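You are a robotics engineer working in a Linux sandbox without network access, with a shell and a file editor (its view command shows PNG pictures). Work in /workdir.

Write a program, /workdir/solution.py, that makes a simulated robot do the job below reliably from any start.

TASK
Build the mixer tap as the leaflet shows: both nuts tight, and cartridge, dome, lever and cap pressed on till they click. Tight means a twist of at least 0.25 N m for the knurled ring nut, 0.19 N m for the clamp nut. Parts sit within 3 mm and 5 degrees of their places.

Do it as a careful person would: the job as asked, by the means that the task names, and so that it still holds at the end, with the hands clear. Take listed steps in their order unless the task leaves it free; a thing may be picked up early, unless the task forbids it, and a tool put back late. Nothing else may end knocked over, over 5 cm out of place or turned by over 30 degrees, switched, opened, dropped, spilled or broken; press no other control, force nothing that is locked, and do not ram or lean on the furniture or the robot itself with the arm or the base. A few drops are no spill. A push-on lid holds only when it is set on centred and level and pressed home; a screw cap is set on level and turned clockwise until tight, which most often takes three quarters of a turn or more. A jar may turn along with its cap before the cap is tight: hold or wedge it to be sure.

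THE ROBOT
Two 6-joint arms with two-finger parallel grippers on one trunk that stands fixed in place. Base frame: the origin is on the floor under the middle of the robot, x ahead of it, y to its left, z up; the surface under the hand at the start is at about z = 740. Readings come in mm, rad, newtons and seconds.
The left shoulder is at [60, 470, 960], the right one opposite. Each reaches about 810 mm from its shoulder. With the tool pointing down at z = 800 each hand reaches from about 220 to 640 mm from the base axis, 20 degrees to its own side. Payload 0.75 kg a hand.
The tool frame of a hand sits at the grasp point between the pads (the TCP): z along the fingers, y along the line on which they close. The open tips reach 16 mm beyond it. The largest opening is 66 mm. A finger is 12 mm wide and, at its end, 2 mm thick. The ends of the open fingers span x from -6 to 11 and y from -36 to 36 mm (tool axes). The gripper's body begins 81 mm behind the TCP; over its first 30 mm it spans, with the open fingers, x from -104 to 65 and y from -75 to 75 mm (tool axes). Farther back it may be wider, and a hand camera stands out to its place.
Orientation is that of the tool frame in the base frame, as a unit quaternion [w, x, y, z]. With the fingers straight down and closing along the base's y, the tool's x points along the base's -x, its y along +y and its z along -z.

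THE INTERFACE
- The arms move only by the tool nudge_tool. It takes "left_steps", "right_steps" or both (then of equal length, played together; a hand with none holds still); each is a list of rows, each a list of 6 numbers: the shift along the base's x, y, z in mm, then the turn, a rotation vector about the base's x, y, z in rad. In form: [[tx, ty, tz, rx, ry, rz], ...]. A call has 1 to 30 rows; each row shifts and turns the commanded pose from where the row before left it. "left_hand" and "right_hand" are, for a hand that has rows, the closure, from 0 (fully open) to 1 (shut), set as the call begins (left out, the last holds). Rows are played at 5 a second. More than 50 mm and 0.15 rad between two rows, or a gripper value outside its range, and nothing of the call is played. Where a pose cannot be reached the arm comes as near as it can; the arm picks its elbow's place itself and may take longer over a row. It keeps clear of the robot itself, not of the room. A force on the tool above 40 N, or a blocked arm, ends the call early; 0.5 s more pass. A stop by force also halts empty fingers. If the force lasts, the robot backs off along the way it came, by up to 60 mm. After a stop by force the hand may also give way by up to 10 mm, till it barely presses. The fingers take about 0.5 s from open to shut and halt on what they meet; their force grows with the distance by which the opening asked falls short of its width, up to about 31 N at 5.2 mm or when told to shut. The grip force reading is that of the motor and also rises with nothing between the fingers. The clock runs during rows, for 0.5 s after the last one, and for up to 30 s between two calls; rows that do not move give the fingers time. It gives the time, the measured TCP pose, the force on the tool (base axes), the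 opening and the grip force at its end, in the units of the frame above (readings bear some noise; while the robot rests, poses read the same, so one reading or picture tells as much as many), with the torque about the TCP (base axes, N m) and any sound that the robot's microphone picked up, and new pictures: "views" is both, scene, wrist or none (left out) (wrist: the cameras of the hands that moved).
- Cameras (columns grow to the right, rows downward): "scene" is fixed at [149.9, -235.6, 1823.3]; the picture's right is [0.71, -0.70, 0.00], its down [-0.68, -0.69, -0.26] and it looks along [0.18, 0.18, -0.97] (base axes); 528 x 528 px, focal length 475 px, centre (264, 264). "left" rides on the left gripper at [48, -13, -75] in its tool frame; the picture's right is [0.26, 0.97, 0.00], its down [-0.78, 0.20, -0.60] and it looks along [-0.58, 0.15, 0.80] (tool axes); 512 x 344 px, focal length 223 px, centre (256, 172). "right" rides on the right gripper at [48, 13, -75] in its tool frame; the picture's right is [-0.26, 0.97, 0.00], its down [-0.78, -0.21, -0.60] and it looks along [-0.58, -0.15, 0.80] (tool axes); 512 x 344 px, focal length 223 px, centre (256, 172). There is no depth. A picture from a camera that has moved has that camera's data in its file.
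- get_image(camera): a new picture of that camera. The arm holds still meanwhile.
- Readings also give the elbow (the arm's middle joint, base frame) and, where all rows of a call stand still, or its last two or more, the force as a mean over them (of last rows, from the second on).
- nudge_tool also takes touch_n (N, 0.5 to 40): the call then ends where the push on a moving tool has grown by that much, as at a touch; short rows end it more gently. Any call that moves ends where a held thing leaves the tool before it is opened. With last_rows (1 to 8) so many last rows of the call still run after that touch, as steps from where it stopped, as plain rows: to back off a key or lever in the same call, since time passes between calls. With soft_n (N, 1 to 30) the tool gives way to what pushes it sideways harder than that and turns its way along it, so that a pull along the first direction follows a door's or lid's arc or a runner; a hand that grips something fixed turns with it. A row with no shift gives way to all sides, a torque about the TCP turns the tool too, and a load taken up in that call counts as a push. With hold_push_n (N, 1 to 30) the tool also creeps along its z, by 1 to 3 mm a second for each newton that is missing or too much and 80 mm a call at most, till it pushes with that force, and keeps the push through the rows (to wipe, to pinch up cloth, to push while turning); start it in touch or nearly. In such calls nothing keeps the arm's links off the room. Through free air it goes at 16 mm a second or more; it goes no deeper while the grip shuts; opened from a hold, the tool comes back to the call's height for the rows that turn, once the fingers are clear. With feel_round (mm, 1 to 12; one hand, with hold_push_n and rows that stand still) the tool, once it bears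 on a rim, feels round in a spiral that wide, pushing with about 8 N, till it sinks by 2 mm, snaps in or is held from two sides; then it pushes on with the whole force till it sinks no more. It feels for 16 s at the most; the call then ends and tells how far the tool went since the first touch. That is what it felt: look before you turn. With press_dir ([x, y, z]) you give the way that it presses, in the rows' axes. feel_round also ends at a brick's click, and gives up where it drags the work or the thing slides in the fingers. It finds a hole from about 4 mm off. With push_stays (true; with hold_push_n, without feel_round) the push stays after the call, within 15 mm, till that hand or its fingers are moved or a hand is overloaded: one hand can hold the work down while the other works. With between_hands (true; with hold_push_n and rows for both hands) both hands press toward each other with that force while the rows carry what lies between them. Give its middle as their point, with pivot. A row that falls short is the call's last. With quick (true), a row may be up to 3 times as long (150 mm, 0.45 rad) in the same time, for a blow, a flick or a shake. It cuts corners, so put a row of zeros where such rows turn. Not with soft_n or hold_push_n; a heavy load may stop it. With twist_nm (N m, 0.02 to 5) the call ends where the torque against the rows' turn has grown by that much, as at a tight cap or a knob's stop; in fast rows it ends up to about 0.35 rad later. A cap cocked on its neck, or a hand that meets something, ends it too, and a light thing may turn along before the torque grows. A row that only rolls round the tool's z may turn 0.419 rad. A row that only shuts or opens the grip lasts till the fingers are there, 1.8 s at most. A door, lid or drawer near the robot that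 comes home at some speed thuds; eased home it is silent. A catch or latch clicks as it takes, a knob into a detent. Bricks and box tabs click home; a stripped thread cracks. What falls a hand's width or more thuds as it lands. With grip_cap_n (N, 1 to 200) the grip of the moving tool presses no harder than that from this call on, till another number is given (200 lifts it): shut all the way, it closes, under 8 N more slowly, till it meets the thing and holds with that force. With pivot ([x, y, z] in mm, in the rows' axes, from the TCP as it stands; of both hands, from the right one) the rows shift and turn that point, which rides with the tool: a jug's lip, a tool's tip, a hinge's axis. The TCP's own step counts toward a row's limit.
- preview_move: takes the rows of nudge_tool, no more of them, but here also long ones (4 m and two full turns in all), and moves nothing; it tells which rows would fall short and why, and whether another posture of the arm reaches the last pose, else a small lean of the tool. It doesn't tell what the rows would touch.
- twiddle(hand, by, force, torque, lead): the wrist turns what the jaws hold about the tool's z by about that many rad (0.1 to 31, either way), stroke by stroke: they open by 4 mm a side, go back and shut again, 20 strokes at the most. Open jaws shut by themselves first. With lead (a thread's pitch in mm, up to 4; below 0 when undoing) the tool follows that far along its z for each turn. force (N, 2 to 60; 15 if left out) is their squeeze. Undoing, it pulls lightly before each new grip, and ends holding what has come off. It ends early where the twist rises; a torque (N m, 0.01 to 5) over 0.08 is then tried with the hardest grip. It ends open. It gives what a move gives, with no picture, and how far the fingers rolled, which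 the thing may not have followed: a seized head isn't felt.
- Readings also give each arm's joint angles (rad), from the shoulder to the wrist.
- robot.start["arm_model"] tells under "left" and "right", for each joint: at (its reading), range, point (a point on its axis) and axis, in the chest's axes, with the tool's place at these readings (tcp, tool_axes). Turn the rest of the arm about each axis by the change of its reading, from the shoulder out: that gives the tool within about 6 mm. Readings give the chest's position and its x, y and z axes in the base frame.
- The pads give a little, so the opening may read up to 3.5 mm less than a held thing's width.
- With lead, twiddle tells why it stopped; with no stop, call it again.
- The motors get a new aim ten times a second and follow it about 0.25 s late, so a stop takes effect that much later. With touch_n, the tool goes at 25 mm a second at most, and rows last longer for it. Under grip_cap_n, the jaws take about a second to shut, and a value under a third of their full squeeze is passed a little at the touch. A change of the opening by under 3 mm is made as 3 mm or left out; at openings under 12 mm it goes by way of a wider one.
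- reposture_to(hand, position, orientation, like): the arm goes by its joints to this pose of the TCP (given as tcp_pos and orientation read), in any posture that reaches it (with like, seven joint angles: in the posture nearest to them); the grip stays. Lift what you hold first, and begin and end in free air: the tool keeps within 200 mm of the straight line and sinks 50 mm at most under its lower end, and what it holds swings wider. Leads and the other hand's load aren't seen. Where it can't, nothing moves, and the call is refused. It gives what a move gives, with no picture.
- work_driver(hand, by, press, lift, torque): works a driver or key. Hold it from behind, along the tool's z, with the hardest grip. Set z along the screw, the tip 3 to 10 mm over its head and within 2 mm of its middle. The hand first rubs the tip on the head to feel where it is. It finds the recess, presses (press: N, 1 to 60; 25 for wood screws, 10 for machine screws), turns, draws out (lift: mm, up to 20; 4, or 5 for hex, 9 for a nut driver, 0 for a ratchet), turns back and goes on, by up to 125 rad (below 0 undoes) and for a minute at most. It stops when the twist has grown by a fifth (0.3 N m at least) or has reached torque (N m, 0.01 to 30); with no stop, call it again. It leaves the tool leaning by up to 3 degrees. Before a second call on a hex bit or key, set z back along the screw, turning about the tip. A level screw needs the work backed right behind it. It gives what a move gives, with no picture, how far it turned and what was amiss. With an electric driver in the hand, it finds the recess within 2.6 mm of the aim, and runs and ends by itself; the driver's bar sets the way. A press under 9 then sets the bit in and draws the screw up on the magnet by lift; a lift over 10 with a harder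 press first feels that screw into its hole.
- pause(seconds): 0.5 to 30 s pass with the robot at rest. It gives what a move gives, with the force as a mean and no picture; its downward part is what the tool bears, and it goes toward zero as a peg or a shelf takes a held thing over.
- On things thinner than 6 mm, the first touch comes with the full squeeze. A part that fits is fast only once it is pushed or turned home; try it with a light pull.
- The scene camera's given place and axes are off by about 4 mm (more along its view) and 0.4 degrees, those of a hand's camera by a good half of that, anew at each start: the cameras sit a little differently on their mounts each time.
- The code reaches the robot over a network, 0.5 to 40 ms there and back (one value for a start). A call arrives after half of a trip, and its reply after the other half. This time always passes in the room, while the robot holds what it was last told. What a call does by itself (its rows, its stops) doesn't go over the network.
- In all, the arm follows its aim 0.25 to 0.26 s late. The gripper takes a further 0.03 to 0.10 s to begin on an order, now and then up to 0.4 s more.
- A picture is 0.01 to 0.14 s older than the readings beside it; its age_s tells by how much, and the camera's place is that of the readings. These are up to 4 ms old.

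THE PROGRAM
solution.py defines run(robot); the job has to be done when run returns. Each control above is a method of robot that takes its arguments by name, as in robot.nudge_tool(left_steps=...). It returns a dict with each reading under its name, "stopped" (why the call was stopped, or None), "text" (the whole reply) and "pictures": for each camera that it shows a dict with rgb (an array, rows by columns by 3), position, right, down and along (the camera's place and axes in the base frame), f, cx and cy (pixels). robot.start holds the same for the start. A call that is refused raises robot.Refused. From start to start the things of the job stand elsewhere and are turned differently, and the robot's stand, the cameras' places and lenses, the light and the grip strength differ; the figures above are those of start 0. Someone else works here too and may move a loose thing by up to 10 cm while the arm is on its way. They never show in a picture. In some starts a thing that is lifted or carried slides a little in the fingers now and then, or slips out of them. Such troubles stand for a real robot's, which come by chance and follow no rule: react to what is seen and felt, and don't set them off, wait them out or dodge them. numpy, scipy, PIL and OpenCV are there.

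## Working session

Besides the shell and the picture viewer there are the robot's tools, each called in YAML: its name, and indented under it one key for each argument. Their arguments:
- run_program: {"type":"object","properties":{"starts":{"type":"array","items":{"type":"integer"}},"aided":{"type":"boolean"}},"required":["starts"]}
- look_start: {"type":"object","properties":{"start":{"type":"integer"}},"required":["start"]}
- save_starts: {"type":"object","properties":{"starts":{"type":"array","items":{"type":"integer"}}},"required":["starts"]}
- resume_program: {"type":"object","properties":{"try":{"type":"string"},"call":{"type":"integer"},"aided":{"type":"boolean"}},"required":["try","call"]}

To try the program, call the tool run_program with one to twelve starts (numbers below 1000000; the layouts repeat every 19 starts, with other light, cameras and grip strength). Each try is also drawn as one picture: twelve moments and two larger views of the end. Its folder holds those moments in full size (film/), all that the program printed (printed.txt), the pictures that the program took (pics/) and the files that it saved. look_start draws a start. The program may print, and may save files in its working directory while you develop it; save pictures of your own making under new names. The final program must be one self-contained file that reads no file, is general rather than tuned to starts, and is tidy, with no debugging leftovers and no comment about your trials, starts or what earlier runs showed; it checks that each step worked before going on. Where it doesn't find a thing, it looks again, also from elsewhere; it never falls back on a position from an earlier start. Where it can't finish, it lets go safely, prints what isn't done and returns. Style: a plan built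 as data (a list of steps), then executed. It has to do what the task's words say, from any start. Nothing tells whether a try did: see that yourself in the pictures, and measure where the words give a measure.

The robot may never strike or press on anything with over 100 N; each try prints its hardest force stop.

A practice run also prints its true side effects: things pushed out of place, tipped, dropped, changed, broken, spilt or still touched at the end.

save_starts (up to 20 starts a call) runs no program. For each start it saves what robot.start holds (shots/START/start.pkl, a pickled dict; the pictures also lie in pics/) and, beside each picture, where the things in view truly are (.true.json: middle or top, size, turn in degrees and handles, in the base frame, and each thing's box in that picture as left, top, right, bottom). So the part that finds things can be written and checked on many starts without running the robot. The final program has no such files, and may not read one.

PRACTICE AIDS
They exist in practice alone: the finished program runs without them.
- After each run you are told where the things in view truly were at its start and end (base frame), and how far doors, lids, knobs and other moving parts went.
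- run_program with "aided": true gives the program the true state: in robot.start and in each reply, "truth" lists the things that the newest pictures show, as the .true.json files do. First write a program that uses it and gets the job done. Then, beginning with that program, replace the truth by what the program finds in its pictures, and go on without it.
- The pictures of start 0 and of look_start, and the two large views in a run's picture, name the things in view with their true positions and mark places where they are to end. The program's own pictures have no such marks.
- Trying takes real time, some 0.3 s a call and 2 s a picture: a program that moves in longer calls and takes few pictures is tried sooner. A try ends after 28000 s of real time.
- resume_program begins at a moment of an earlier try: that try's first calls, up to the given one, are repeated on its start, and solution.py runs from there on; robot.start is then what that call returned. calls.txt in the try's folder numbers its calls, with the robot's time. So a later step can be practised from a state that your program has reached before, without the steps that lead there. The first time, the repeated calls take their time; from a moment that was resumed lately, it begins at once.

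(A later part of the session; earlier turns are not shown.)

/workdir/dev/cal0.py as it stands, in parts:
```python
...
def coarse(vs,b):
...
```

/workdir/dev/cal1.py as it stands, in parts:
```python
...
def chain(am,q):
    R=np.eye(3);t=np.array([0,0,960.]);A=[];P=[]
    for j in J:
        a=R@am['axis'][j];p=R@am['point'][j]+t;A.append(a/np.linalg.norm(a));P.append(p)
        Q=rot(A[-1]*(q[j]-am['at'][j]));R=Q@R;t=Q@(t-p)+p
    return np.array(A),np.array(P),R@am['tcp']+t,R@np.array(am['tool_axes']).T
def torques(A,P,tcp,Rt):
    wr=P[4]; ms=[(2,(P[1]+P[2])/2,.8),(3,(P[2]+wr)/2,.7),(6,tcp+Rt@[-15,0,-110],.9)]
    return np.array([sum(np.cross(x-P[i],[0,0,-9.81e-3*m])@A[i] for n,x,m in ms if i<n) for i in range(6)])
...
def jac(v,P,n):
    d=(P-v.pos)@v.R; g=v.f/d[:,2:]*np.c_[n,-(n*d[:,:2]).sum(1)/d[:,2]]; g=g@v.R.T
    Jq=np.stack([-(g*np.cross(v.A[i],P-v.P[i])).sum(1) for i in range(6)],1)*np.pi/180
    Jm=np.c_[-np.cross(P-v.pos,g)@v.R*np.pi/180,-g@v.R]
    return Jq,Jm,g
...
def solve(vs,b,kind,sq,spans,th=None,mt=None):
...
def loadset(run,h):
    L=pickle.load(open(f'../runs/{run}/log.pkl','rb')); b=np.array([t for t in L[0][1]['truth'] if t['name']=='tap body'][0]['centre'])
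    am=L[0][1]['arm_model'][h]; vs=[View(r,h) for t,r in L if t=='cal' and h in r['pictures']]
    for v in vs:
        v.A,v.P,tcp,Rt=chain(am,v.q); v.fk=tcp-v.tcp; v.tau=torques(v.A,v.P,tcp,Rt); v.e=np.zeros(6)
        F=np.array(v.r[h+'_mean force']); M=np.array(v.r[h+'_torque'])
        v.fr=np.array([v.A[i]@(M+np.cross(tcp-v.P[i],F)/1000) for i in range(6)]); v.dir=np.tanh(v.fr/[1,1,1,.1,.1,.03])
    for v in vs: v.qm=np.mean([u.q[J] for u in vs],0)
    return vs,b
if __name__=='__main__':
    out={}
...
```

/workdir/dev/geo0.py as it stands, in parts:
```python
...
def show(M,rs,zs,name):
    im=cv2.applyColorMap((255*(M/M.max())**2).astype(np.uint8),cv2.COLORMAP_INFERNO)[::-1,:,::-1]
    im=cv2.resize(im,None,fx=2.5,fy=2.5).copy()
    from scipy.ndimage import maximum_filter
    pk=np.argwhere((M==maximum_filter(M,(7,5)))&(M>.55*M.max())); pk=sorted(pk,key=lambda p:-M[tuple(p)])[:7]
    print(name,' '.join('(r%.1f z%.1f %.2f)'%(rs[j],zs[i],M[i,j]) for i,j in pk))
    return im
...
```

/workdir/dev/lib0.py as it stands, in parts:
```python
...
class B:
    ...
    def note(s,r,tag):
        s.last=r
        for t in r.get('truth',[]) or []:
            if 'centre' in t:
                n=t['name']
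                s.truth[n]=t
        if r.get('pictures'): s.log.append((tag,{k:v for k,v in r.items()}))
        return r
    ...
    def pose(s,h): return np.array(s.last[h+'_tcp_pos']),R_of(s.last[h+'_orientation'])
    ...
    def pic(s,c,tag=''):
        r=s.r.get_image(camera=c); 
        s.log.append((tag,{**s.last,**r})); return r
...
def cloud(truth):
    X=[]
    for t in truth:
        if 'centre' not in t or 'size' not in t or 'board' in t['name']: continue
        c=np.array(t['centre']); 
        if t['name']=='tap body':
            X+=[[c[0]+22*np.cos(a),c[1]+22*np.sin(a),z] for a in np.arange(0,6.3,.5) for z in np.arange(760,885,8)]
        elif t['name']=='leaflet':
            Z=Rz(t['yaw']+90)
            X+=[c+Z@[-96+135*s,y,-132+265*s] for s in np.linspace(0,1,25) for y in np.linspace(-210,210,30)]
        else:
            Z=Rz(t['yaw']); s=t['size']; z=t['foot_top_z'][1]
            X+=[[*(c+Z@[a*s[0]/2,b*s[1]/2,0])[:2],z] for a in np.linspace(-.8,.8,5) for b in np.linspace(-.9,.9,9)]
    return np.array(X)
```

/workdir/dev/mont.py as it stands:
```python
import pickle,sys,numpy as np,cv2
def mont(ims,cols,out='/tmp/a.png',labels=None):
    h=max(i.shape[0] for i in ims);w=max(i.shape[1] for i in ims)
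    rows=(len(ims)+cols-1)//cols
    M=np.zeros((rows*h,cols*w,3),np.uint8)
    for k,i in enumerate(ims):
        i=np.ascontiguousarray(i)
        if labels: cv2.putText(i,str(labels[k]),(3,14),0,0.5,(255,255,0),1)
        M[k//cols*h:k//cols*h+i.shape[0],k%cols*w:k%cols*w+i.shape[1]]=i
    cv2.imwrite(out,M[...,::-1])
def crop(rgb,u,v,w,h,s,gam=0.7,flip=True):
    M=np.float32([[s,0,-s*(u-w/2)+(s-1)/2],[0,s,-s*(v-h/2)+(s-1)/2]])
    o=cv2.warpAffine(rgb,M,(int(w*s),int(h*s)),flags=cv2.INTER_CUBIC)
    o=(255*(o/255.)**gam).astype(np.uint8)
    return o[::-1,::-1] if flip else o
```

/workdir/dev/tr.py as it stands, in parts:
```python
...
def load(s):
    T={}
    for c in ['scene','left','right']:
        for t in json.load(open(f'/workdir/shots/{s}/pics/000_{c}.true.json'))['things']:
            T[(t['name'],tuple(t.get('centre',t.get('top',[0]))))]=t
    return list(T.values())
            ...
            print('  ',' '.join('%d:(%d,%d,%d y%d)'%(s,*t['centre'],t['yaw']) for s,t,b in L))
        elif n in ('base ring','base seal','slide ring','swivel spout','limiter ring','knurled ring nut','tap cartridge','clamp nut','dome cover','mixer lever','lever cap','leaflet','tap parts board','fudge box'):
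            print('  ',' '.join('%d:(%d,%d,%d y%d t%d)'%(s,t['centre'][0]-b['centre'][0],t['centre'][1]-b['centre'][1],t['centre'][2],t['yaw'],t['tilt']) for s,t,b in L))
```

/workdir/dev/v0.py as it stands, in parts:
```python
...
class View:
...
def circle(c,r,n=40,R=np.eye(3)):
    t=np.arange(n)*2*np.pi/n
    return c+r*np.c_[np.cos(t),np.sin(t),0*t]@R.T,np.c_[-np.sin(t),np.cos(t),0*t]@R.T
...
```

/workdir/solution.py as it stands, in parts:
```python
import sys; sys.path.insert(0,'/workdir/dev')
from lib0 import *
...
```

View /tmp/a.png

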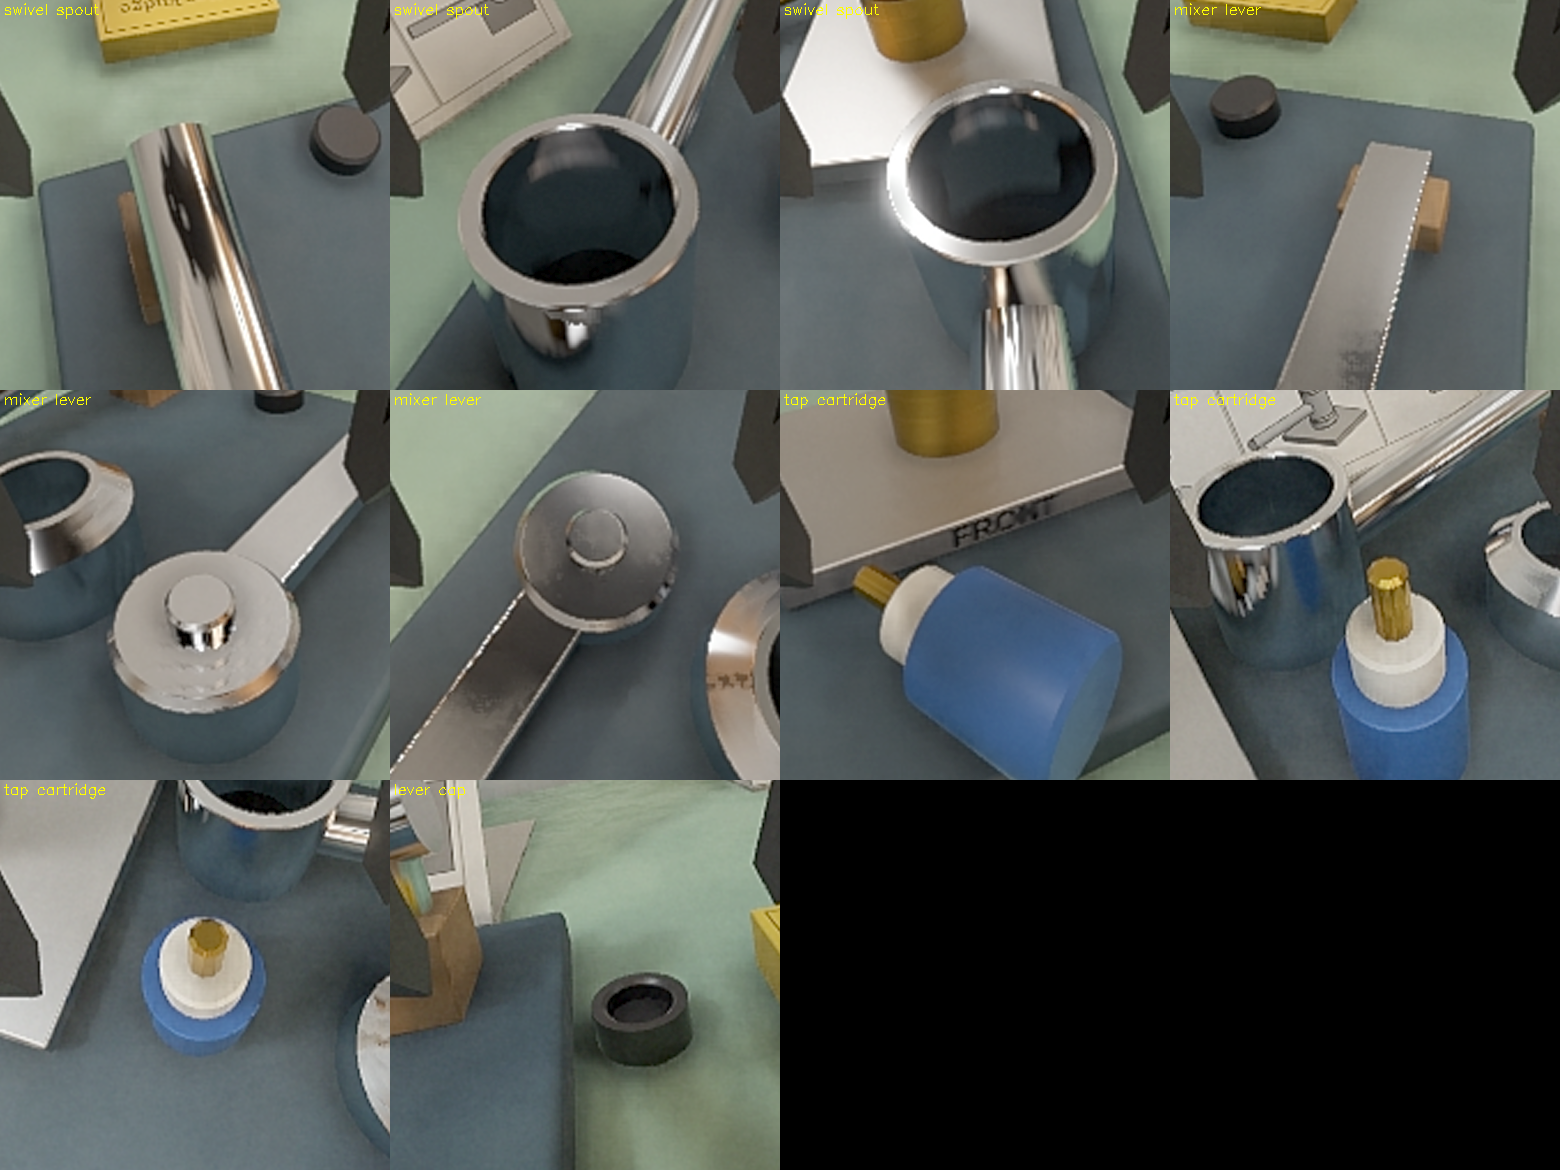

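```bash
mkdir -p /workdir/src; cd /workdir/src; cat > a_base.py <<'E'
import itertools
import math
from dataclasses import dataclass

import cv2
import numpy as np
from scipy.spatial.transform import Rotation

X, Y, Z = np.eye(3)
DOWN = np.diag([-1.0, 1.0, -1.0])   # fingers straight down, closing along the base's y
HANDS = ("left", "right")


class Trouble(Exception):
    """A step did not work out."""


# ---------------------------------------------------------------- geometry

def turn(vector):
    return cv2.Rodrigues(np.asarray(vector, float))[0]


def turn_of(matrix):
    return Rotation.from_matrix(matrix).as_rotvec()


def about(axis, degrees):
    return turn(unit(axis) * math.radians(degrees))


def unit(v):
    v = np.asarray(v, float)
    return v / (np.linalg.norm(v, axis=-1, keepdims=True) + 1e-12)


def norm(v):
    return np.linalg.norm(v, axis=-1)


def angle(a, b):
    return math.degrees(math.acos(np.clip(unit(a) @ unit(b), -1, 1)))


def bearing(v):
    return math.degrees(math.atan2(v[1], v[0]))


def wrap(degrees):
    return (degrees + 180) % 360 - 180


def swing(a, b):
    """The least rotation that takes direction a to direction b."""
    axis = np.cross(a, b)
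    if norm(axis) < 1e-9:
        axis = np.cross(a, X if abs(unit(a)[0]) < 0.9 else Y)
    return about(axis, angle(a, b))


class Pose:
    """A place p (mm) and axes R; poses compose with @, and calling one maps points."""

    def __init__(self, p=(0, 0, 0), R=np.eye(3)):
        self.p, self.R = np.array(p, float), np.array(R, float)

    def __call__(self, points):
        return np.asarray(points, float) @ self.R.T + self.p

    def __matmul__(self, other):
        return Pose(self(other.p), self.R @ other.R)

    @property
    def inv(self):
        return Pose(-self.p @ self.R, self.R.T)

    @property
    def z(self):
        return self.R[:, 2]

    def shifted(self, shift):
        return Pose(self.p + shift, self.R)

    def turned(self, rotation, pivot=None):
        pivot = self.p if pivot is None else np.asarray(pivot, float)
        return Pose(rotation @ (self.p - pivot) + pivot, rotation @ self.R)

    def toward(self, other, share):
        return Pose(self.p + (other.p - self.p) * share, turn(turn_of(other.R @ self.R.T) * share) @ self.R)

    def gap(self, other):
        """Distance (mm) and angle (degrees) to another pose."""
        return norm(other.p - self.p), math.degrees(norm(turn_of(other.R @ self.R.T)))
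E
cat > b_shapes.py <<'E'


# ---------------------------------------------------------------- shapes

# How a surface differs in colour from what lies beside it; ANY takes an edge of either sense.
BRIGHT = unit([1, 1, 1])
DARK = -BRIGHT
RED = unit([1, -0.6, -0.4])
BRASS = unit([0.7, 0.15, -0.85])
BLUE = unit([-0.7, -0.15, 0.85])
WOOD = unit([1, 0.3, -0.4])
ANY = np.zeros(3)
IN, OUT, TOP, FOOT = -1, 1, 1, -1
SKYLINE, CREASE, FLANK = 0, 1, 2


def wire(centres, tangents, side, face, radius, tint, kind, step):
    """Samples of a rounded edge between two faces with the normals `side` and `face`."""
    rows = np.zeros((len(centres), 18))
    for k, part in enumerate((centres, tangents, side, face, tint)):
        rows[:, 3 * k:3 * k + 3] = part
    rows[:, 15:] = radius, kind, step
    return rows


def rim(r, z, side, face, tint, kind=SKYLINE, radius=0.0):
    """A circular edge about the z axis. A SKYLINE shows only as an outline, a CREASE always."""
    t = np.linspace(0, 2 * np.pi, int(max(r * 2.2, 20)), endpoint=False)
    out = np.c_[np.cos(t), np.sin(t), 0 * t]
    centres = out * (r - side * radius) + Z * (z - face * radius)
    return [wire(centres, np.cross(Z, out), side * out, face * Z, radius, tint, kind, r * t[1])]


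def line(a, b, side, face, tint, kind=SKYLINE, radius=0.0, step=3.0):
    a, b = np.array(a, float), np.array(b, float)
    count = max(2, round(norm(b - a) / step))
    centres = a + np.outer((np.arange(count) + 0.5) / count, b - a)
    if kind != FLANK:
        centres -= radius * (side + face)
    return [wire(centres, unit(b - a), side, face, radius, tint, kind, norm(b - a) / count)]


def flanks(a, b, r, tint):
    """The two straight outlines of a cylinder."""
    return line(a, b, 0 * X, 0 * X, tint, FLANK, r) + line(b, a, 0 * X, 0 * X, tint, FLANK, r)


def frame(low, high, tint, radius=0.0, step=3.0, top=SKYLINE, foot=True):
    """The level edges of a block."""
    wires = []
    for along, across in ((0, 1), (1, 0)):
        for side, edge in ((-1, low), (1, high)):
            for face, z, kind in [(TOP, high[2], top)] + foot * [(FOOT, low[2], SKYLINE)]:
                a, b = np.array([0, 0, z], float), np.array([0, 0, z], float)
                a[across] = b[across] = edge[across]
                a[along], b[along] = low[along] + 1.5, high[along] - 1.5
                wires += line(a, b, side * np.eye(3)[across], face * Z, tint, kind, radius, step)
    return wires


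class Shape:
    """The edges by which a thing is known, and the solids that it is made of.

    tubes are (inner radius, outer radius, foot, top) about the z axis, blocks (low, high corner).
    """

    def __init__(self, wires, tubes=(), blocks=()):
        self.wires = np.concatenate(wires)
        self.wire_of = np.concatenate([np.full(len(w), k) for k, w in enumerate(wires)])
        self.tubes, self.blocks = tubes, [np.array(b, float) for b in blocks]

    def hides(self, points, eye):
        """Which points (in this shape's frame) lie behind it, as seen from the eye."""
        ray = unit(eye - points) + 1e-9
        reach = norm(eye - points)
        hidden = np.zeros(len(points), bool)
        for inner, outer, foot, top in self.tubes:
            ends = (np.array([foot + 0.6, top - 0.6])[:, None] - points[:, 2]) / ray[:, 2]
            near, far = np.maximum(ends.min(0), 0.5), np.minimum(ends.max(0), reach)
            closest = -(points * ray)[:, :2].sum(1) / (ray[:, :2] ** 2).sum(1)
            r = [norm(points[:, :2] + ray[:, :2] * t[:, None]) for t in (near, far, np.clip(closest, near, far))]
            hidden |= (near < far) & (r[2] < outer - 0.6) & (np.maximum(r[0], r[1]) > inner + 0.6)
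        for low, high in self.blocks:
            ends = (np.array([low + 0.9, high - 0.9])[:, None] - points) / ray
            hidden |= np.maximum(ends.min(0).max(1), 0.5) < np.minimum(ends.max(0).min(1), reach)
        return hidden


def outline(wires, eye):
    """Where the wires show from the eye (or from many eyes): points, outward ways, and which show."""
    centre, tangent, side, face = (wires[:, 3 * k:3 * k + 3] for k in range(4))
    radius, kind = wires[:, 15:16], wires[:, 16]
    sight = eye[..., None, :] - centre
    out = unit(np.cross(tangent, sight))
    on_side, on_face = (sight * side).sum(-1) > 0, (sight * face).sum(-1) > 0
    skyline, crease = on_side != on_face, on_side & on_face & (kind == CREASE)
    way = np.where(crease[..., None], side, side + face)
    out = np.where((out * way).sum(-1, keepdims=True) < 0, -out, out)
    points = centre + radius * np.where(crease[..., None], 0.7 * (side + face), out)
    return points, out, skyline | crease | (kind == FLANK)


@dataclass(eq=False)
class Thing:
    name: str
    shape: Shape
    pose: Pose
E
cat > c_models.py <<'E'


# ---------------------------------------------------------------- the board and the tap's parts
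# Each part's frame has its origin in the middle of its foot and z up, as it sits on the tap.

TABLE_Z, BOARD_Z = 740.0, 756.0
BOARD_HALF = np.array([105.0, 340.0])
RACKS = ((-50, 125), (-50, 210), (50, 210))
RAILS = [((x - 36, y + dy - 3.5, 0), (x + 36, y + dy + 3.5, 7)) for x, y in RACKS for dy in (-11, 11)]
RESTS = [((46, -325, 0), (78, -293, 20)), ((-80, -302, 0), (-56, -282, 14))]
BOARD = Shape(frame((-105, -340, -16), (105, 340, 0), DARK, 2.0, 8)
              + sum((frame(*b, WOOD, 0.5) for b in RAILS + RESTS), []),
              blocks=RAILS + RESTS + [((-105, -340, -16), (105, 340, 0))])

SHAPES = {
    "body": Shape(frame((-60, -75, 0), (60, 75, 10), BRIGHT, 1.0, 5, CREASE, False)
                  + flanks((0, 0, 12), (0, 0, 100), 22, BRASS)
                  + rim(18, 128, IN, TOP, ANY, CREASE) + rim(20.5, 128, OUT, TOP, BRASS),
                  [(0, 22, 10, 112), (18, 20.5, 112, 128)], [((-60, -75, 0), (60, 75, 10))]),
    "base seal": Shape(rim(28, 5, OUT, TOP, DARK) + rim(28, 0, OUT, FOOT, DARK)
                       + rim(23, 5, IN, TOP, DARK) + rim(23, 0, IN, FOOT, DARK), [(23, 28, 0, 5)]),
    "base ring": Shape(rim(23, 12, IN, TOP, BRIGHT, CREASE) + rim(29.5, 9.5, OUT, TOP, BRIGHT, CREASE),
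                       [(23, 29.5, 0, 9.5), (23, 27, 9.5, 12)]),
    "slide ring": Shape(rim(27.5, 7, OUT, TOP, BRIGHT) + rim(27.5, 0, OUT, FOOT, BRIGHT)
                        + rim(23, 7, IN, TOP, BRIGHT) + rim(23, 0, IN, FOOT, BRIGHT), [(23, 27.5, 0, 7)]),
    "spout": Shape(rim(22.7, 62, IN, TOP, BRIGHT, CREASE) + rim(28, 61.5, OUT, TOP, BRIGHT, CREASE)
                   + flanks((-35, 0, 40), (-195, 0, 40), 11, ANY),
                   [(22.7, 28, 0, 62)], [((-200, -10, 30), (-28, 10, 50))]),
    "ring nut": Shape(rim(23, 12, IN, TOP, BRIGHT, CREASE) + rim(27.7, 12, OUT, TOP, BRIGHT, CREASE),
                      [(23, 27.7, 0, 12)]),
    "cartridge": Shape(flanks((0, 0, 2), (0, 0, 38), 17.5, BLUE) + rim(17.5, 0, OUT, FOOT, BLUE, radius=1)
                       + rim(17.5, 40, OUT, TOP, BLUE, radius=1) + rim(11.5, 53, OUT, TOP, BRIGHT, radius=1)
                       + flanks((0, 0, 42), (0, 0, 51), 11.5, BRIGHT)
                       + flanks((0, 0, 55), (0, 0, 68), 4.5, BRASS) + rim(4.5, 69, OUT, TOP, BRASS),
                       [(0, 17.5, 0, 40), (0, 11.5, 40, 53), (0, 4.5, 53, 69)]),
    "clamp nut": Shape(rim(24.5, 21, OUT, TOP, BRASS, CREASE, 1) + rim(12.5, 21, IN, TOP, BRASS, CREASE),
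                       [(21, 24.5, 0, 18), (12.5, 24.5, 18, 21)]),
    "limiter ring": Shape(rim(16, 8, OUT, TOP, RED) + rim(16, 0, OUT, FOOT, RED)
                          + rim(12, 8, IN, TOP, RED) + rim(12, 0, IN, FOOT, RED), [(12, 16, 0, 8)]),
    "dome": Shape(rim(17, 32, IN, TOP, BRIGHT, CREASE) + rim(28, 24, OUT, TOP, BRIGHT, CREASE),
                  [(25, 28, 0, 24), (17, 23, 24, 28), (17, 20, 28, 32)]),
    "lever": Shape(rim(22, 20, OUT, TOP, BRIGHT, CREASE) + rim(7.5, 27, OUT, TOP, ANY, CREASE)
                   + line((-25, 10, 20), (-108, 10, 20), Y, Z, BRIGHT, CREASE)
                   + line((-25, -10, 20), (-108, -10, 20), -Y, Z, BRIGHT, CREASE)
                   + line((-110, -9, 20), (-110, 9, 20), -X, Z, BRIGHT, CREASE),
                   [(0, 22, 0, 20), (0, 7.5, 20, 27)], [((-110, -10, 13), (-20, 10, 20))]),
    "cap": Shape(rim(12, 11, OUT, TOP, ANY, radius=1) + rim(12, 0, OUT, FOOT, ANY)
                 + flanks((0, 0, 1), (0, 0, 10), 12, ANY), [(0, 12, 0, 11)]),
}
E
cat > d_vision.py <<'E'


# ---------------------------------------------------------------- pictures and edges

# One finger in the tool frame, y counted outward from its pad: the blade and the bulge behind it.
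FINGER_HULLS = [
    np.array([(x, y, z) for x, z, deep in ((5, 17, 3), (-6, 17, 3), (-28, -53, 27), (12, -29, 27)) for y in (0, deep)], float),
    np.array([(x, y, z) for x, z in ((12, -29), (20, -35), (23, -44), (23, -60), (10, -70), (-28, -53), (-28, -74))
              for y in (0, 27)], float)]


@dataclass
class Edges:
    """Points of a model, and the edges in a picture that they were matched with."""
    points: np.ndarray
    normals: np.ndarray
    targets: np.ndarray
    weights: np.ndarray
    strengths: np.ndarray
    rows: np.ndarray
    sought: float       # the weight of all points that should have shown


class Picture:
    def __init__(self, data):
        self.rgb = data["rgb"]
        self.image = cv2.GaussianBlur(self.rgb.astype(np.float32), (0, 0), 0.7)
        self.f, self.centre = data["f"], np.array([data["cx"], data["cy"]]) - 0.5
        axes = Rotation.from_matrix(np.c_[data["right"], data["down"], data["along"]]).as_matrix()
        self.camera = self.given = Pose(data["position"], axes)
        self.free = np.ones(self.rgb.shape[:2], np.uint8)

    def mask_fingers(self, tool, opening):
        self.free[:] = 1
        for side, hull in itertools.product((1, -1), FINGER_HULLS):
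            corners = self.project(tool((hull + Y * opening / 2) * [1, side, 1]))
            cv2.fillConvexPoly(self.free, cv2.convexHull(corners.astype(np.int32)), 0)
        self.free = cv2.erode(self.free, np.ones((7, 7), np.uint8))

    def project(self, points):
        d = (points - self.camera.p) @ self.camera.R
        return np.clip(self.centre + self.f * d[..., :2] / np.maximum(d[..., 2:], 1e-3), -3000, 3000)

    def sample(self, pixels, image=None):
        """The image's values at any array of pixel places."""
        image = self.image if image is None else image
        flat = pixels.reshape(-1, 2).astype(np.float32)
        padded = np.zeros((len(flat) // 512 + 1, 512, 2), np.float32)
        padded.reshape(-1, 2)[:len(flat)] = flat
        values = cv2.remap(image, padded, None, cv2.INTER_LINEAR, borderMode=cv2.BORDER_CONSTANT)
        return values.reshape(-1, *image.shape[2:])[:len(flat)].reshape(pixels.shape[:-1] + image.shape[2:])

    def shows(self, pixels):
        inside = np.all((pixels > 3) & (pixels < np.array(self.free.shape[::-1]) - 4), axis=-1)
        return inside & (self.sample(pixels, self.free) > 0)

    def match(self, thing, span, others=()):
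        """Seeks, within span pixels across each visible piece of a thing's outline, the best edge."""
        wires, eye = thing.shape.wires, thing.pose.inv(self.camera.p)
        points, out, shown = outline(wires, eye)
        rows = np.flatnonzero(shown & self.shows(self.project(thing.pose(points))))
        rows = rows[~thing.shape.hides(points[rows] + out[rows] * 0.5, eye)]
        points, out = thing.pose(points), out @ thing.pose.R.T
        for other in others:
            if other is not thing and len(rows):
                back = other.pose.inv
                rows = rows[~other.shape.hides(back(points[rows] + out[rows]), back(self.camera.p))]
        points, out, wires = points[rows], out[rows], wires[rows]
        pixels = self.project(points)
        along = self.project(points + wires[:, 3:6] @ thing.pose.R.T * 0.1) - pixels
        weights = np.minimum(norm(along) * 10 * wires[:, 17] / 5, 1)
        along = unit(along)
        normals = along[:, ::-1] * [1, -1]
        normals *= np.sign(((self.project(points + out * 0.1) - pixels) * normals).sum(1, keepdims=True))
        steps = np.arange(-span - 1, span + 1.1, 0.5)
        grid = pixels[:, None] + normals[:, None] * steps[:, None]
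        profile = sum(self.sample(grid + along[:, None] * k) for k in (-1.5, 0, 1.5)) / 3
        slope, steps, tint = profile[:, :-2] - profile[:, 2:], steps[1:-1], wires[:, None, 12:15]
        rise = np.where(norm(tint) > 0, (slope * tint).sum(2), norm(slope))
        peak = (rise[:, 1:-1] >= rise[:, :-2]) & (rise[:, 1:-1] > rise[:, 2:])
        merit = rise[:, 1:-1] * peak * np.exp(-(steps[1:-1] / span) ** 2)
        best, each = merit.argmax(1) + 1, np.arange(len(rows))
        before, at, after = (rise[each, best + k] for k in (-1, 0, 1))
        offset = steps[best] + np.clip(0.25 * (before - after) / np.minimum(before - 2 * at + after, -1e-6), -0.5, 0.5)
        targets = pixels + normals * offset[:, None]
        good = (merit[each, best - 1] > 0) & (at > 3.5) & self.shows(targets)
        trust = weights * at ** 2 / (at ** 2 + 36)
        return Edges(points[good], normals[good], targets[good], trust[good], at[good], rows[good], weights.sum())

    def misfit(self, points, edges, scale):
        """The edges' distances from the points (pixels), their robust weights, and the pixels per mm of shift."""
        miss = ((edges.targets - self.project(points)) * edges.normals).sum(1)
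        d = (points - self.camera.p) @ self.camera.R
        pull = self.f / d[:, 2:] * np.c_[edges.normals, -(edges.normals * d[:, :2]).sum(1) / d[:, 2]]
        return miss, edges.weights * 0.3 / (scale ** 2 + miss ** 2), pull @ self.camera.R.T
E
cat > e_kin.py <<'E'


# ---------------------------------------------------------------- kinematics

JOINTS = [0, 1, 3, 4, 5, 6]     # the readings that belong to the six real joints
E
cd ../dev; cat > ba.py <<'E'
import sys,pickle,os
sys.path.insert(0,'/workdir/dev')
for f in 'a_base b_shapes c_models d_vision'.split(): exec(compile(open(f'/workdir/src/{f}.py').read(),f,'exec'))
import cal1, cal0, v0
from mont import *
from lib0 import R_of
np.set_printoptions(precision=2,suppress=True,linewidth=200)
NM={'tap body':'body','swivel spout':'spout','knurled ring nut':'ring nut','tap cartridge':'cartridge','dome cover':'dome','mixer lever':'lever','lever cap':'cap'}
H={'base seal':5,'base ring':12,'slide ring':7,'spout':62,'ring nut':12,'cartridge':69,'clamp nut':21,'limiter ring':8,'dome':32,'lever':27,'cap':11,'body':128}
def things_of(truth,b):
    T=[Thing('board',BOARD,Pose([b[0]-25,b[1],756]))]; T[0].sig=np.full(6,1e-3)
    for t in truth:
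        n=NM.get(t['name'],t['name'])
        if n not in SHAPES: continue
        c=np.array(t['centre']); R=about(Z,t['yaw']+90); flat=t['tilt']==0
        if n=='spout': c=c+R@[86,0,0]
        if n=='lever': c=c+R@[44,0,0]
        th=Thing(n,SHAPES[n],Pose([c[0],c[1],763 if n in('base seal','slide ring') else 756],R)); th.sig=np.array([.4,.4,.05,1e-3,1e-3,.01])
        if n=='body': th.sig[:]=1e-3
        if n in('spout','lever'): th.sig[3:5]=.01
        if not flat: continue
        T.append(th)
    return T
def loadrun(run,init=None):
    L=pickle.load(open(f'../runs/{run}/log.pkl','rb')); truth={}
    for t,r in L:
        for x in r.get('truth',[]):
            if 'size' in x and not any(y['name']==x['name'] and norm(np.subtract(x['centre'],y['centre']))<5 for y in truth.values()): truth[len(truth)]=x
    b=np.array([t for t in truth.values() if t['name']=='tap body'][0]['centre']); T=things_of(truth.values(),b); arms=[]
    for h in HANDS:
        am=L[0][1]['arm_model'][h]; vs=[v0.View(r,h) for t,r in L[1:] if h in r['pictures'] and t not in('leaf','grip','open')]
        for v in vs:
            v.A,v.P,tcp,Rt=cal1.chain(am,v.q); v.tau=cal1.torques(v.A,v.P,tcp,Rt); v.e=np.zeros(6); v.pic=Picture(v.r['pictures'][h]); v.pic.mask_fingers(Pose(v.tcp,v.Rt),v.w); v.pic.free=cv2.erode(v.pic.free,np.ones((9,9),np.uint8))
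            F=np.array(v.r[h+'_mean force']); M=np.array(v.r[h+'_torque']); v.fr=np.array([v.A[i]@(M+np.cross(tcp-v.P[i],F)/1000) for i in range(6)])
        x=cal0.coarse(vs,b)
        for v in vs: v.pos,v.R=v.pos0+v.R0@x[3:],v.R0@turn(np.radians(x[:3]))
        th,mt,_=cal1.solve(vs,b,'',np.full(6,.1),(20,16,12,12,8)); th,mt,sd=cal1.solve(vs,b,'t',np.full(6,.3),(10,8,6,4,3,2),th,mt)
        for v in vs: del v.img,v.r
        arms.append(dict(vs=vs,th=np.r_[th,mt],name=run+h))
    return T,arms
def ba(sets,spans,feat,sq,geo=True):
    # parameters: wires | per set: things | per arm: theta | per view: e
    shapes={'board':BOARD,**SHAPES}; wi={}; n=0; sig=[]; val=[]
    for k,s in shapes.items():
        m=s.wire_of.max()+1; wi[k]=n; n+=2*m; sig+=[1.5 if geo else 1e-3]*2*m
        if not hasattr(s,'d'): s.d=np.zeros((m,2)); s.w0=s.wires.copy()
    for k in range(8): sig[2*k]=sig[2*k+1]=.3 if geo else 1e-3
    for T,arms in sets:
        for t in T: t.i=n; n+=6; sig+=list(t.sig); t.x=getattr(t,'x',np.zeros(6)); t.p0=getattr(t,'p0',t.pose)
        for a in arms:
            sg=np.r_[feat(a['vs'][0])[1],[.2]*3,2,2,4]; a['i']=n; n+=len(sg); sig+=list(sg)
            th=np.zeros(len(sg)); m=min(len(sg),len(a['th']))-6; th[:m]=a['th'][:m]; th[-6:]=a['th'][-6:]; a['th']=th
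    sig=np.array(sig)
    for sp in spans:
        x=np.zeros(n)
        for k,s in shapes.items(): x[wi[k]:wi[k]+s.d.size]=s.d.ravel()
        for T,arms in sets:
            for t in T: x[t.i:t.i+6]=t.x
            for a in arms: x[a['i']:a['i']+len(a['th'])]=a['th']
        Hh=np.diag(1/sig**2); g=-x/sig**2; st={}; cost=0
        for T,arms in sets:
            for a in arms:
                for v in a['vs']:
                    F=feat(v)[0]; v.pos,v.R=cal1.pose(v,F@a['th'][:-6]+v.e,a['th'][-6:]); v.pic.camera=Pose(v.pos,v.R)
                    Js=[];Je=[];rs=[];ws=[];v.ed=[]
                    for t in T:
                        e=v.pic.match(t,sp,T)
                        if len(e.rows)<4: continue
                        v.ed.append(e)
                        r,w,pull=v.pic.misfit(e.points,e,max(.4,sp*.2)); Jq,Jm,_=cal1.jac(v,e.points,e.normals); J=np.zeros((len(r),n),np.float32)
                        J[:,a['i']:a['i']+len(a['th'])]=np.c_[Jq@F,Jm]; J[:,t.i:t.i+6]=np.c_[pull,np.cross(e.points-t.pose.p,pull)]
                        W=t.shape.wires[e.rows]; wo=t.shape.wire_of[e.rows]; fl=W[:,16]==FLANK; ii=np.arange(len(r))
                        J[ii,wi[t.name]+2*wo]=np.where(fl,norm(pull),(pull*(W[:,6:9]@t.pose.R.T)).sum(1)); J[ii,wi[t.name]+2*wo+1]=np.where(fl,pull@t.pose.z*(t.name=='spout'),(pull*(W[:,9:12]@t.pose.R.T)).sum(1))
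                        for k in set(wo): st.setdefault((t.name,k),[]).append(r[wo==k])
                        Js.append(J);Je.append(Jq);rs.append(r);ws.append(w)
                    if not Js: v.S=None; continue
                    J=np.concatenate(Js);Je=np.concatenate(Je);r=np.concatenate(rs);w=np.concatenate(ws); u=np.flatnonzero(np.abs(J).sum(0)); J=J[:,u].astype(float); v.res=r
                    Hee=np.linalg.inv(Je.T@(Je*w[:,None])+np.diag(1/sq**2)); Heg=Je.T@(J*w[:,None]); ge=Je.T@(w*r)-v.e/sq**2
                    Hh[np.ix_(u,u)]+=J.T@(J*w[:,None])-Heg.T@Hee@Heg; g[u]+=J.T@(w*r)-Heg.T@Hee@ge; v.S=(u,Hee,Heg,ge)
        d=np.linalg.solve(Hh,g); sd=np.sqrt(np.diag(np.linalg.inv(Hh)))
        for k,s in shapes.items():
            s.d+=d[wi[k]:wi[k]+s.d.size].reshape(-1,2); s.sd=sd[wi[k]:wi[k]+s.d.size].reshape(-1,2); dd=s.d[s.wire_of]; s.wires=s.w0.copy(); fl=s.w0[:,16]==FLANK
            s.wires[:,:3]+=dd[:,:1]*s.w0[:,6:9]+dd[:,1:]*s.w0[:,9:12]; s.wires[fl,15]+=dd[fl,0]; s.wires[fl,2]+=dd[fl,1]
        for T,arms in sets:
            for t in T: t.x+=d[t.i:t.i+6]; t.pose=Pose(t.p0.p+t.x[:3],turn(t.x[3:])@t.p0.R)
            for a in arms:
                a['th']+=d[a['i']:a['i']+len(a['th'])]; a['sd']=sd[a['i']:a['i']+len(a['th'])]
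                for v in a['vs']:
                    if v.S: u,Hee,Heg,ge=v.S; v.e=v.e+Hee@(ge-Heg@d[u])
    return shapes,st
def report(sets,shapes,st,names=None):
    for k,s in shapes.items():
        if names and k not in names: continue
        o=[]
        for j in range(len(s.d)):
            if (k,j) not in st: continue
            w=s.wires[s.wire_of==j]; r=np.concatenate(st[k,j]); c=w[:,:3]+(w[:,15:16]*(w[:,6:9]+w[:,9:12]))
            if w[0,16]==FLANK: o.append('flank r%.2f z%.1f'%(w[0,15],c[:,2].mean()))
            elif np.ptp(w[:,3])>.5: o.append('rim r%.2f z%.2f'%(norm(c[0,:2]),c[0,2]))
            else: ax=0 if abs(w[0,6])>.5 else 1; o.append('%s=%.1f z%.1f'%('xy'[ax],c[0,ax],c[0,2]))
            o[-1]+='(%.1f,%.1f %d%%)'%(*s.sd[j],100*(abs(r)<.5).mean()) if k!='board' else ''
        print(k,'|'.join(o))
    for T,arms in sets:
        for a in arms: print(a['name'],a['th'][:-6],a['th'][-6:],'e',np.std([v.e for v in a['vs']],0),'inl%.2f'%np.mean([(abs(v.res)<.5).mean() for v in a['vs']]))
def feat(v): return np.c_[np.eye(6),np.diag(v.tau)[:,1:]],np.r_[[2]*6,.3,.5,1,1,1]
def drawpic(p,T,s=1.5,box=None,edges=()):
    u0,v0_,w,h=box or (p.rgb.shape[1]/2,p.rgb.shape[0]/2,p.rgb.shape[1],p.rgb.shape[0])
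    im=crop(p.rgb,u0,v0_,w,h,s,.7,False).copy(); o=np.array([u0-w/2,v0_-h/2])
    for t in T:
        eye=t.pose.inv(p.camera.p); P,out,sh=outline(t.shape.wires,eye); sh&=~t.shape.hides(P+out*.5,eye); P=t.pose(P[sh]); uv=p.project(P); uv=uv[p.shows(uv)]
        for u in uv: cv2.circle(im,tuple(((u-o+.5)*s-.5).round().astype(int)),0 if s<2 else 1,(255,0,255),-1)
    for e in edges:
        for u in e.targets: cv2.circle(im,tuple(((u-o+.5)*s-.5).round().astype(int)),0,(0,255,0),-1)
    return im[::-1,::-1]
if __name__=='__main__':
    if not os.path.exists('/tmp/sets.pkl'):
        pickle.dump([loadrun(r) for r in('005_start8','005_start7','004_start12')],open('/tmp/sets.pkl','wb'))
    sets=pickle.load(open('/tmp/sets.pkl','rb'))
    for T,_ in sets:
        for t in T: t.shape=BOARD if t.name=='board' else SHAPES[t.name]
    shapes,st=ba(sets,(6,5,4,4,3,3,2,2,2),feat,np.full(6,.15)); report(sets,shapes,st)
    T,arms=sets[0]
    mont([drawpic(v.pic,T,1.5,(256,120,340,240)) for v in [arms[0]['vs'][k] for k in(0,6)]+[arms[1]['vs'][k] for k in(0,4,10,14,18,22,25)]],3)
E
time python3 ba.py
```

```text
board y=-340.0 z-0.5|y=-340.0 z-15.9|y=340.0 z-0.5|y=339.9 z-15.9|x=-104.9 z-0.9|x=-104.8 z-15.3|x=104.8 z-0.4|y=109.7 z7.1|y=109.7 z5.9|y=116.4 z7.1|y=116.5 z0.7|x=-84.2 z6.9|x=-84.7 z0.4|x=-16.1 z7.0|y=133.7 z7.0|y=133.5 z0.6|y=140.3 z7.3|y=140.6 z6.3|x=-84.1 z6.8|x=-84.5 z0.5|x=-16.2 z7.2|y=194.6 z7.0|y=194.7 z5.3|y=201.5 z7.1|y=201.0 z0.6|x=-84.0 z8.5|x=-84.6 z0.4|x=-16.1 z7.0|x=-14.0 z0.0|y=218.7 z7.1|y=218.9 z3.2|y=225.5 z7.2|y=224.6 z0.9|x=-84.1 z6.7|x=-84.4 z0.3|x=-16.0 z6.8|x=-14.2 z0.0|y=194.6 z7.1|y=194.7 z5.7|y=201.6 z6.9|y=201.4 z0.5|x=15.8 z6.6|x=15.7 z0.9|x=84.0 z6.9|y=218.6 z7.1|y=218.8 z-0.0|y=225.6 z7.0|y=225.3 z0.5|x=15.8 z6.7|x=15.0 z0.5|x=83.9 z7.1|y=-324.5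 z20.4|y=-292.6 z20.9|y=-291.9 z-0.7|x=45.5 z19.8|x=45.7 z1.0|x=78.2 z22.0|y=-300.4 z19.7|y=-282.6 z13.2|y=-282.4 z0.1|x=-81.6 z14.4|x=-79.3 z1.3|x=-54.3 z12.5|x=-55.2 z-0.4
body y=-75.1 z13.6(0.1,0.1 92%)|y=75.4 z13.5(0.1,0.1 94%)|x=-59.9 z12.9(0.1,0.1 93%)|x=60.1 z13.8(0.1,0.2 91%)|flank r21.84 z56.0(0.1,1.5 55%)|flank r21.82 z56.0(0.1,1.5 63%)|rim r17.46 z127.24(0.1,0.1 65%)|rim r20.21 z127.47(0.2,0.1 72%)
base seal rim r27.98 z4.43(0.0,0.1 75%)|rim r28.00 z0.51(0.0,0.1 83%)|rim r22.96 z3.93(0.1,0.2 54%)|rim r22.99 z0.89(0.1,0.1 79%)
base ring rim r22.73 z12.10(0.0,0.1 87%)|rim r29.57 z10.10(0.0,0.1 69%)
slide ring rim r27.47 z7.19(0.0,0.1 97%)|rim r27.35 z0.28(0.0,0.1 74%)|rim r23.00 z6.68(0.0,0.1 84%)|rim r23.12 z0.93(0.0,0.1 63%)
spout rim r22.57 z55.23(0.0,0.2 66%)|rim r27.98 z55.80(0.0,0.2 61%)|flank r9.11 z39.5(0.2,0.6 38%)|flank r10.08 z40.2(0.2,0.3 41%)
ring nut rim r22.95 z11.53(0.0,0.2 80%)|rim r27.95 z11.51(0.0,0.2 76%)
cartridge flank r17.50 z20.0(0.1,1.5 80%)|flank r17.63 z20.0(0.1,1.5 70%)|rim r17.39 z0.99(0.1,0.2 92%)|rim r17.41 z37.28(0.1,0.7 78%)|rim r11.98 z50.04(0.1,0.4 92%)|flank r12.06 z46.5(0.1,1.5 84%)|flank r12.09 z46.5(0.1,1.5 89%)|flank r4.43 z61.5(0.1,1.5 70%)|flank r4.38 z61.5(0.1,1.5 69%)|rim r4.29 z68.26(0.2,0.3 75%)
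clamp nut rim r24.73 z19.99(0.0,0.2 78%)|rim r12.29 z21.18(0.0,0.2 80%)
limiter ring rim r16.05 z8.33(0.1,0.2 86%)|rim r15.60 z0.03(0.1,0.2 69%)|rim r12.31 z7.93(0.1,0.2 74%)|rim r12.75 z0.84(0.1,0.2 56%)
dome rim r16.37 z31.98(0.0,0.1 72%)|rim r28.07 z24.83(0.0,0.1 74%)
lever rim r21.88 z19.61(0.0,0.1 55%)|rim r7.75 z25.55(0.0,0.2 51%)|y=9.0 z19.5(0.1,0.2 63%)|y=-9.1 z19.7(0.1,0.2 78%)|x=-110.2 z19.5(0.1,0.2 81%)
cap rim r12.21 z9.76(0.1,0.2 73%)|rim r11.88 z0.09(0.1,0.3 83%)|flank r11.95 z5.5(0.1,1.5 69%)|flank r12.10 z5.5(0.1,1.5 79%)
005_start8left [ 0.15 -0.46  0.63  0.74 -2.63 -0.19 -0.04  0.27  0.34 -0.08 -0.03] [-0.23 -0.03 -0.02 -0.01 -1.39 -1.07] e [0.07 0.08 0.11 0.04 0.05 0.08] inl0.83
005_start8right [ 0.01  0.99 -0.78 -1.    1.99  4.51 -0.02 -0.12 -0.68 -0.51  0.02] [ 0.09 -0.1  -0.02  0.3   1.03 -1.94] e [0.12 0.07 0.09 0.06 0.07 0.08] inl0.81
005_start7left [-0.66 -0.03 -0.01  1.61  0.31  1.56  0.01 -0.03 -0.12  0.03  0.  ] [ 0.07  0.01 -0.03  1.48 -1.49  3.41] e [0.03 0.02 0.03 0.03 0.03 0.04] inl0.85
005_start7right [ 0.02  0.54 -0.63 -0.21  1.05  0.92 -0.02 -0.02 -0.11 -0.19  0.01] [0.27 0.17 0.11 2.9  2.47 3.09] e [0.04 0.05 0.04 0.06 0.05 0.04] inl0.78
004_start12left [-1.34 -0.09  0.04  2.29  0.81  3.88 -0.02  0.13 -0.3  -0.2  -0.01] [ 0.21 -0.14 -0.24  3.92  0.34 -6.54] e [0.07 0.04 0.07 0.05 0.05 0.03] inl0.86
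004_start12right [-0.42 -1.97  1.61  2.45 -1.93 -1.32  0.18 -0.16  1.06  0.45  0.  ] [0.01 0.11 0.1  0.18 0.03 0.09] e [0.16 0.07 0.07 0.15 0.09 0.08] inl0.60
real	1m9.418s
user	1m50.200s
sys	0m2.009s
```

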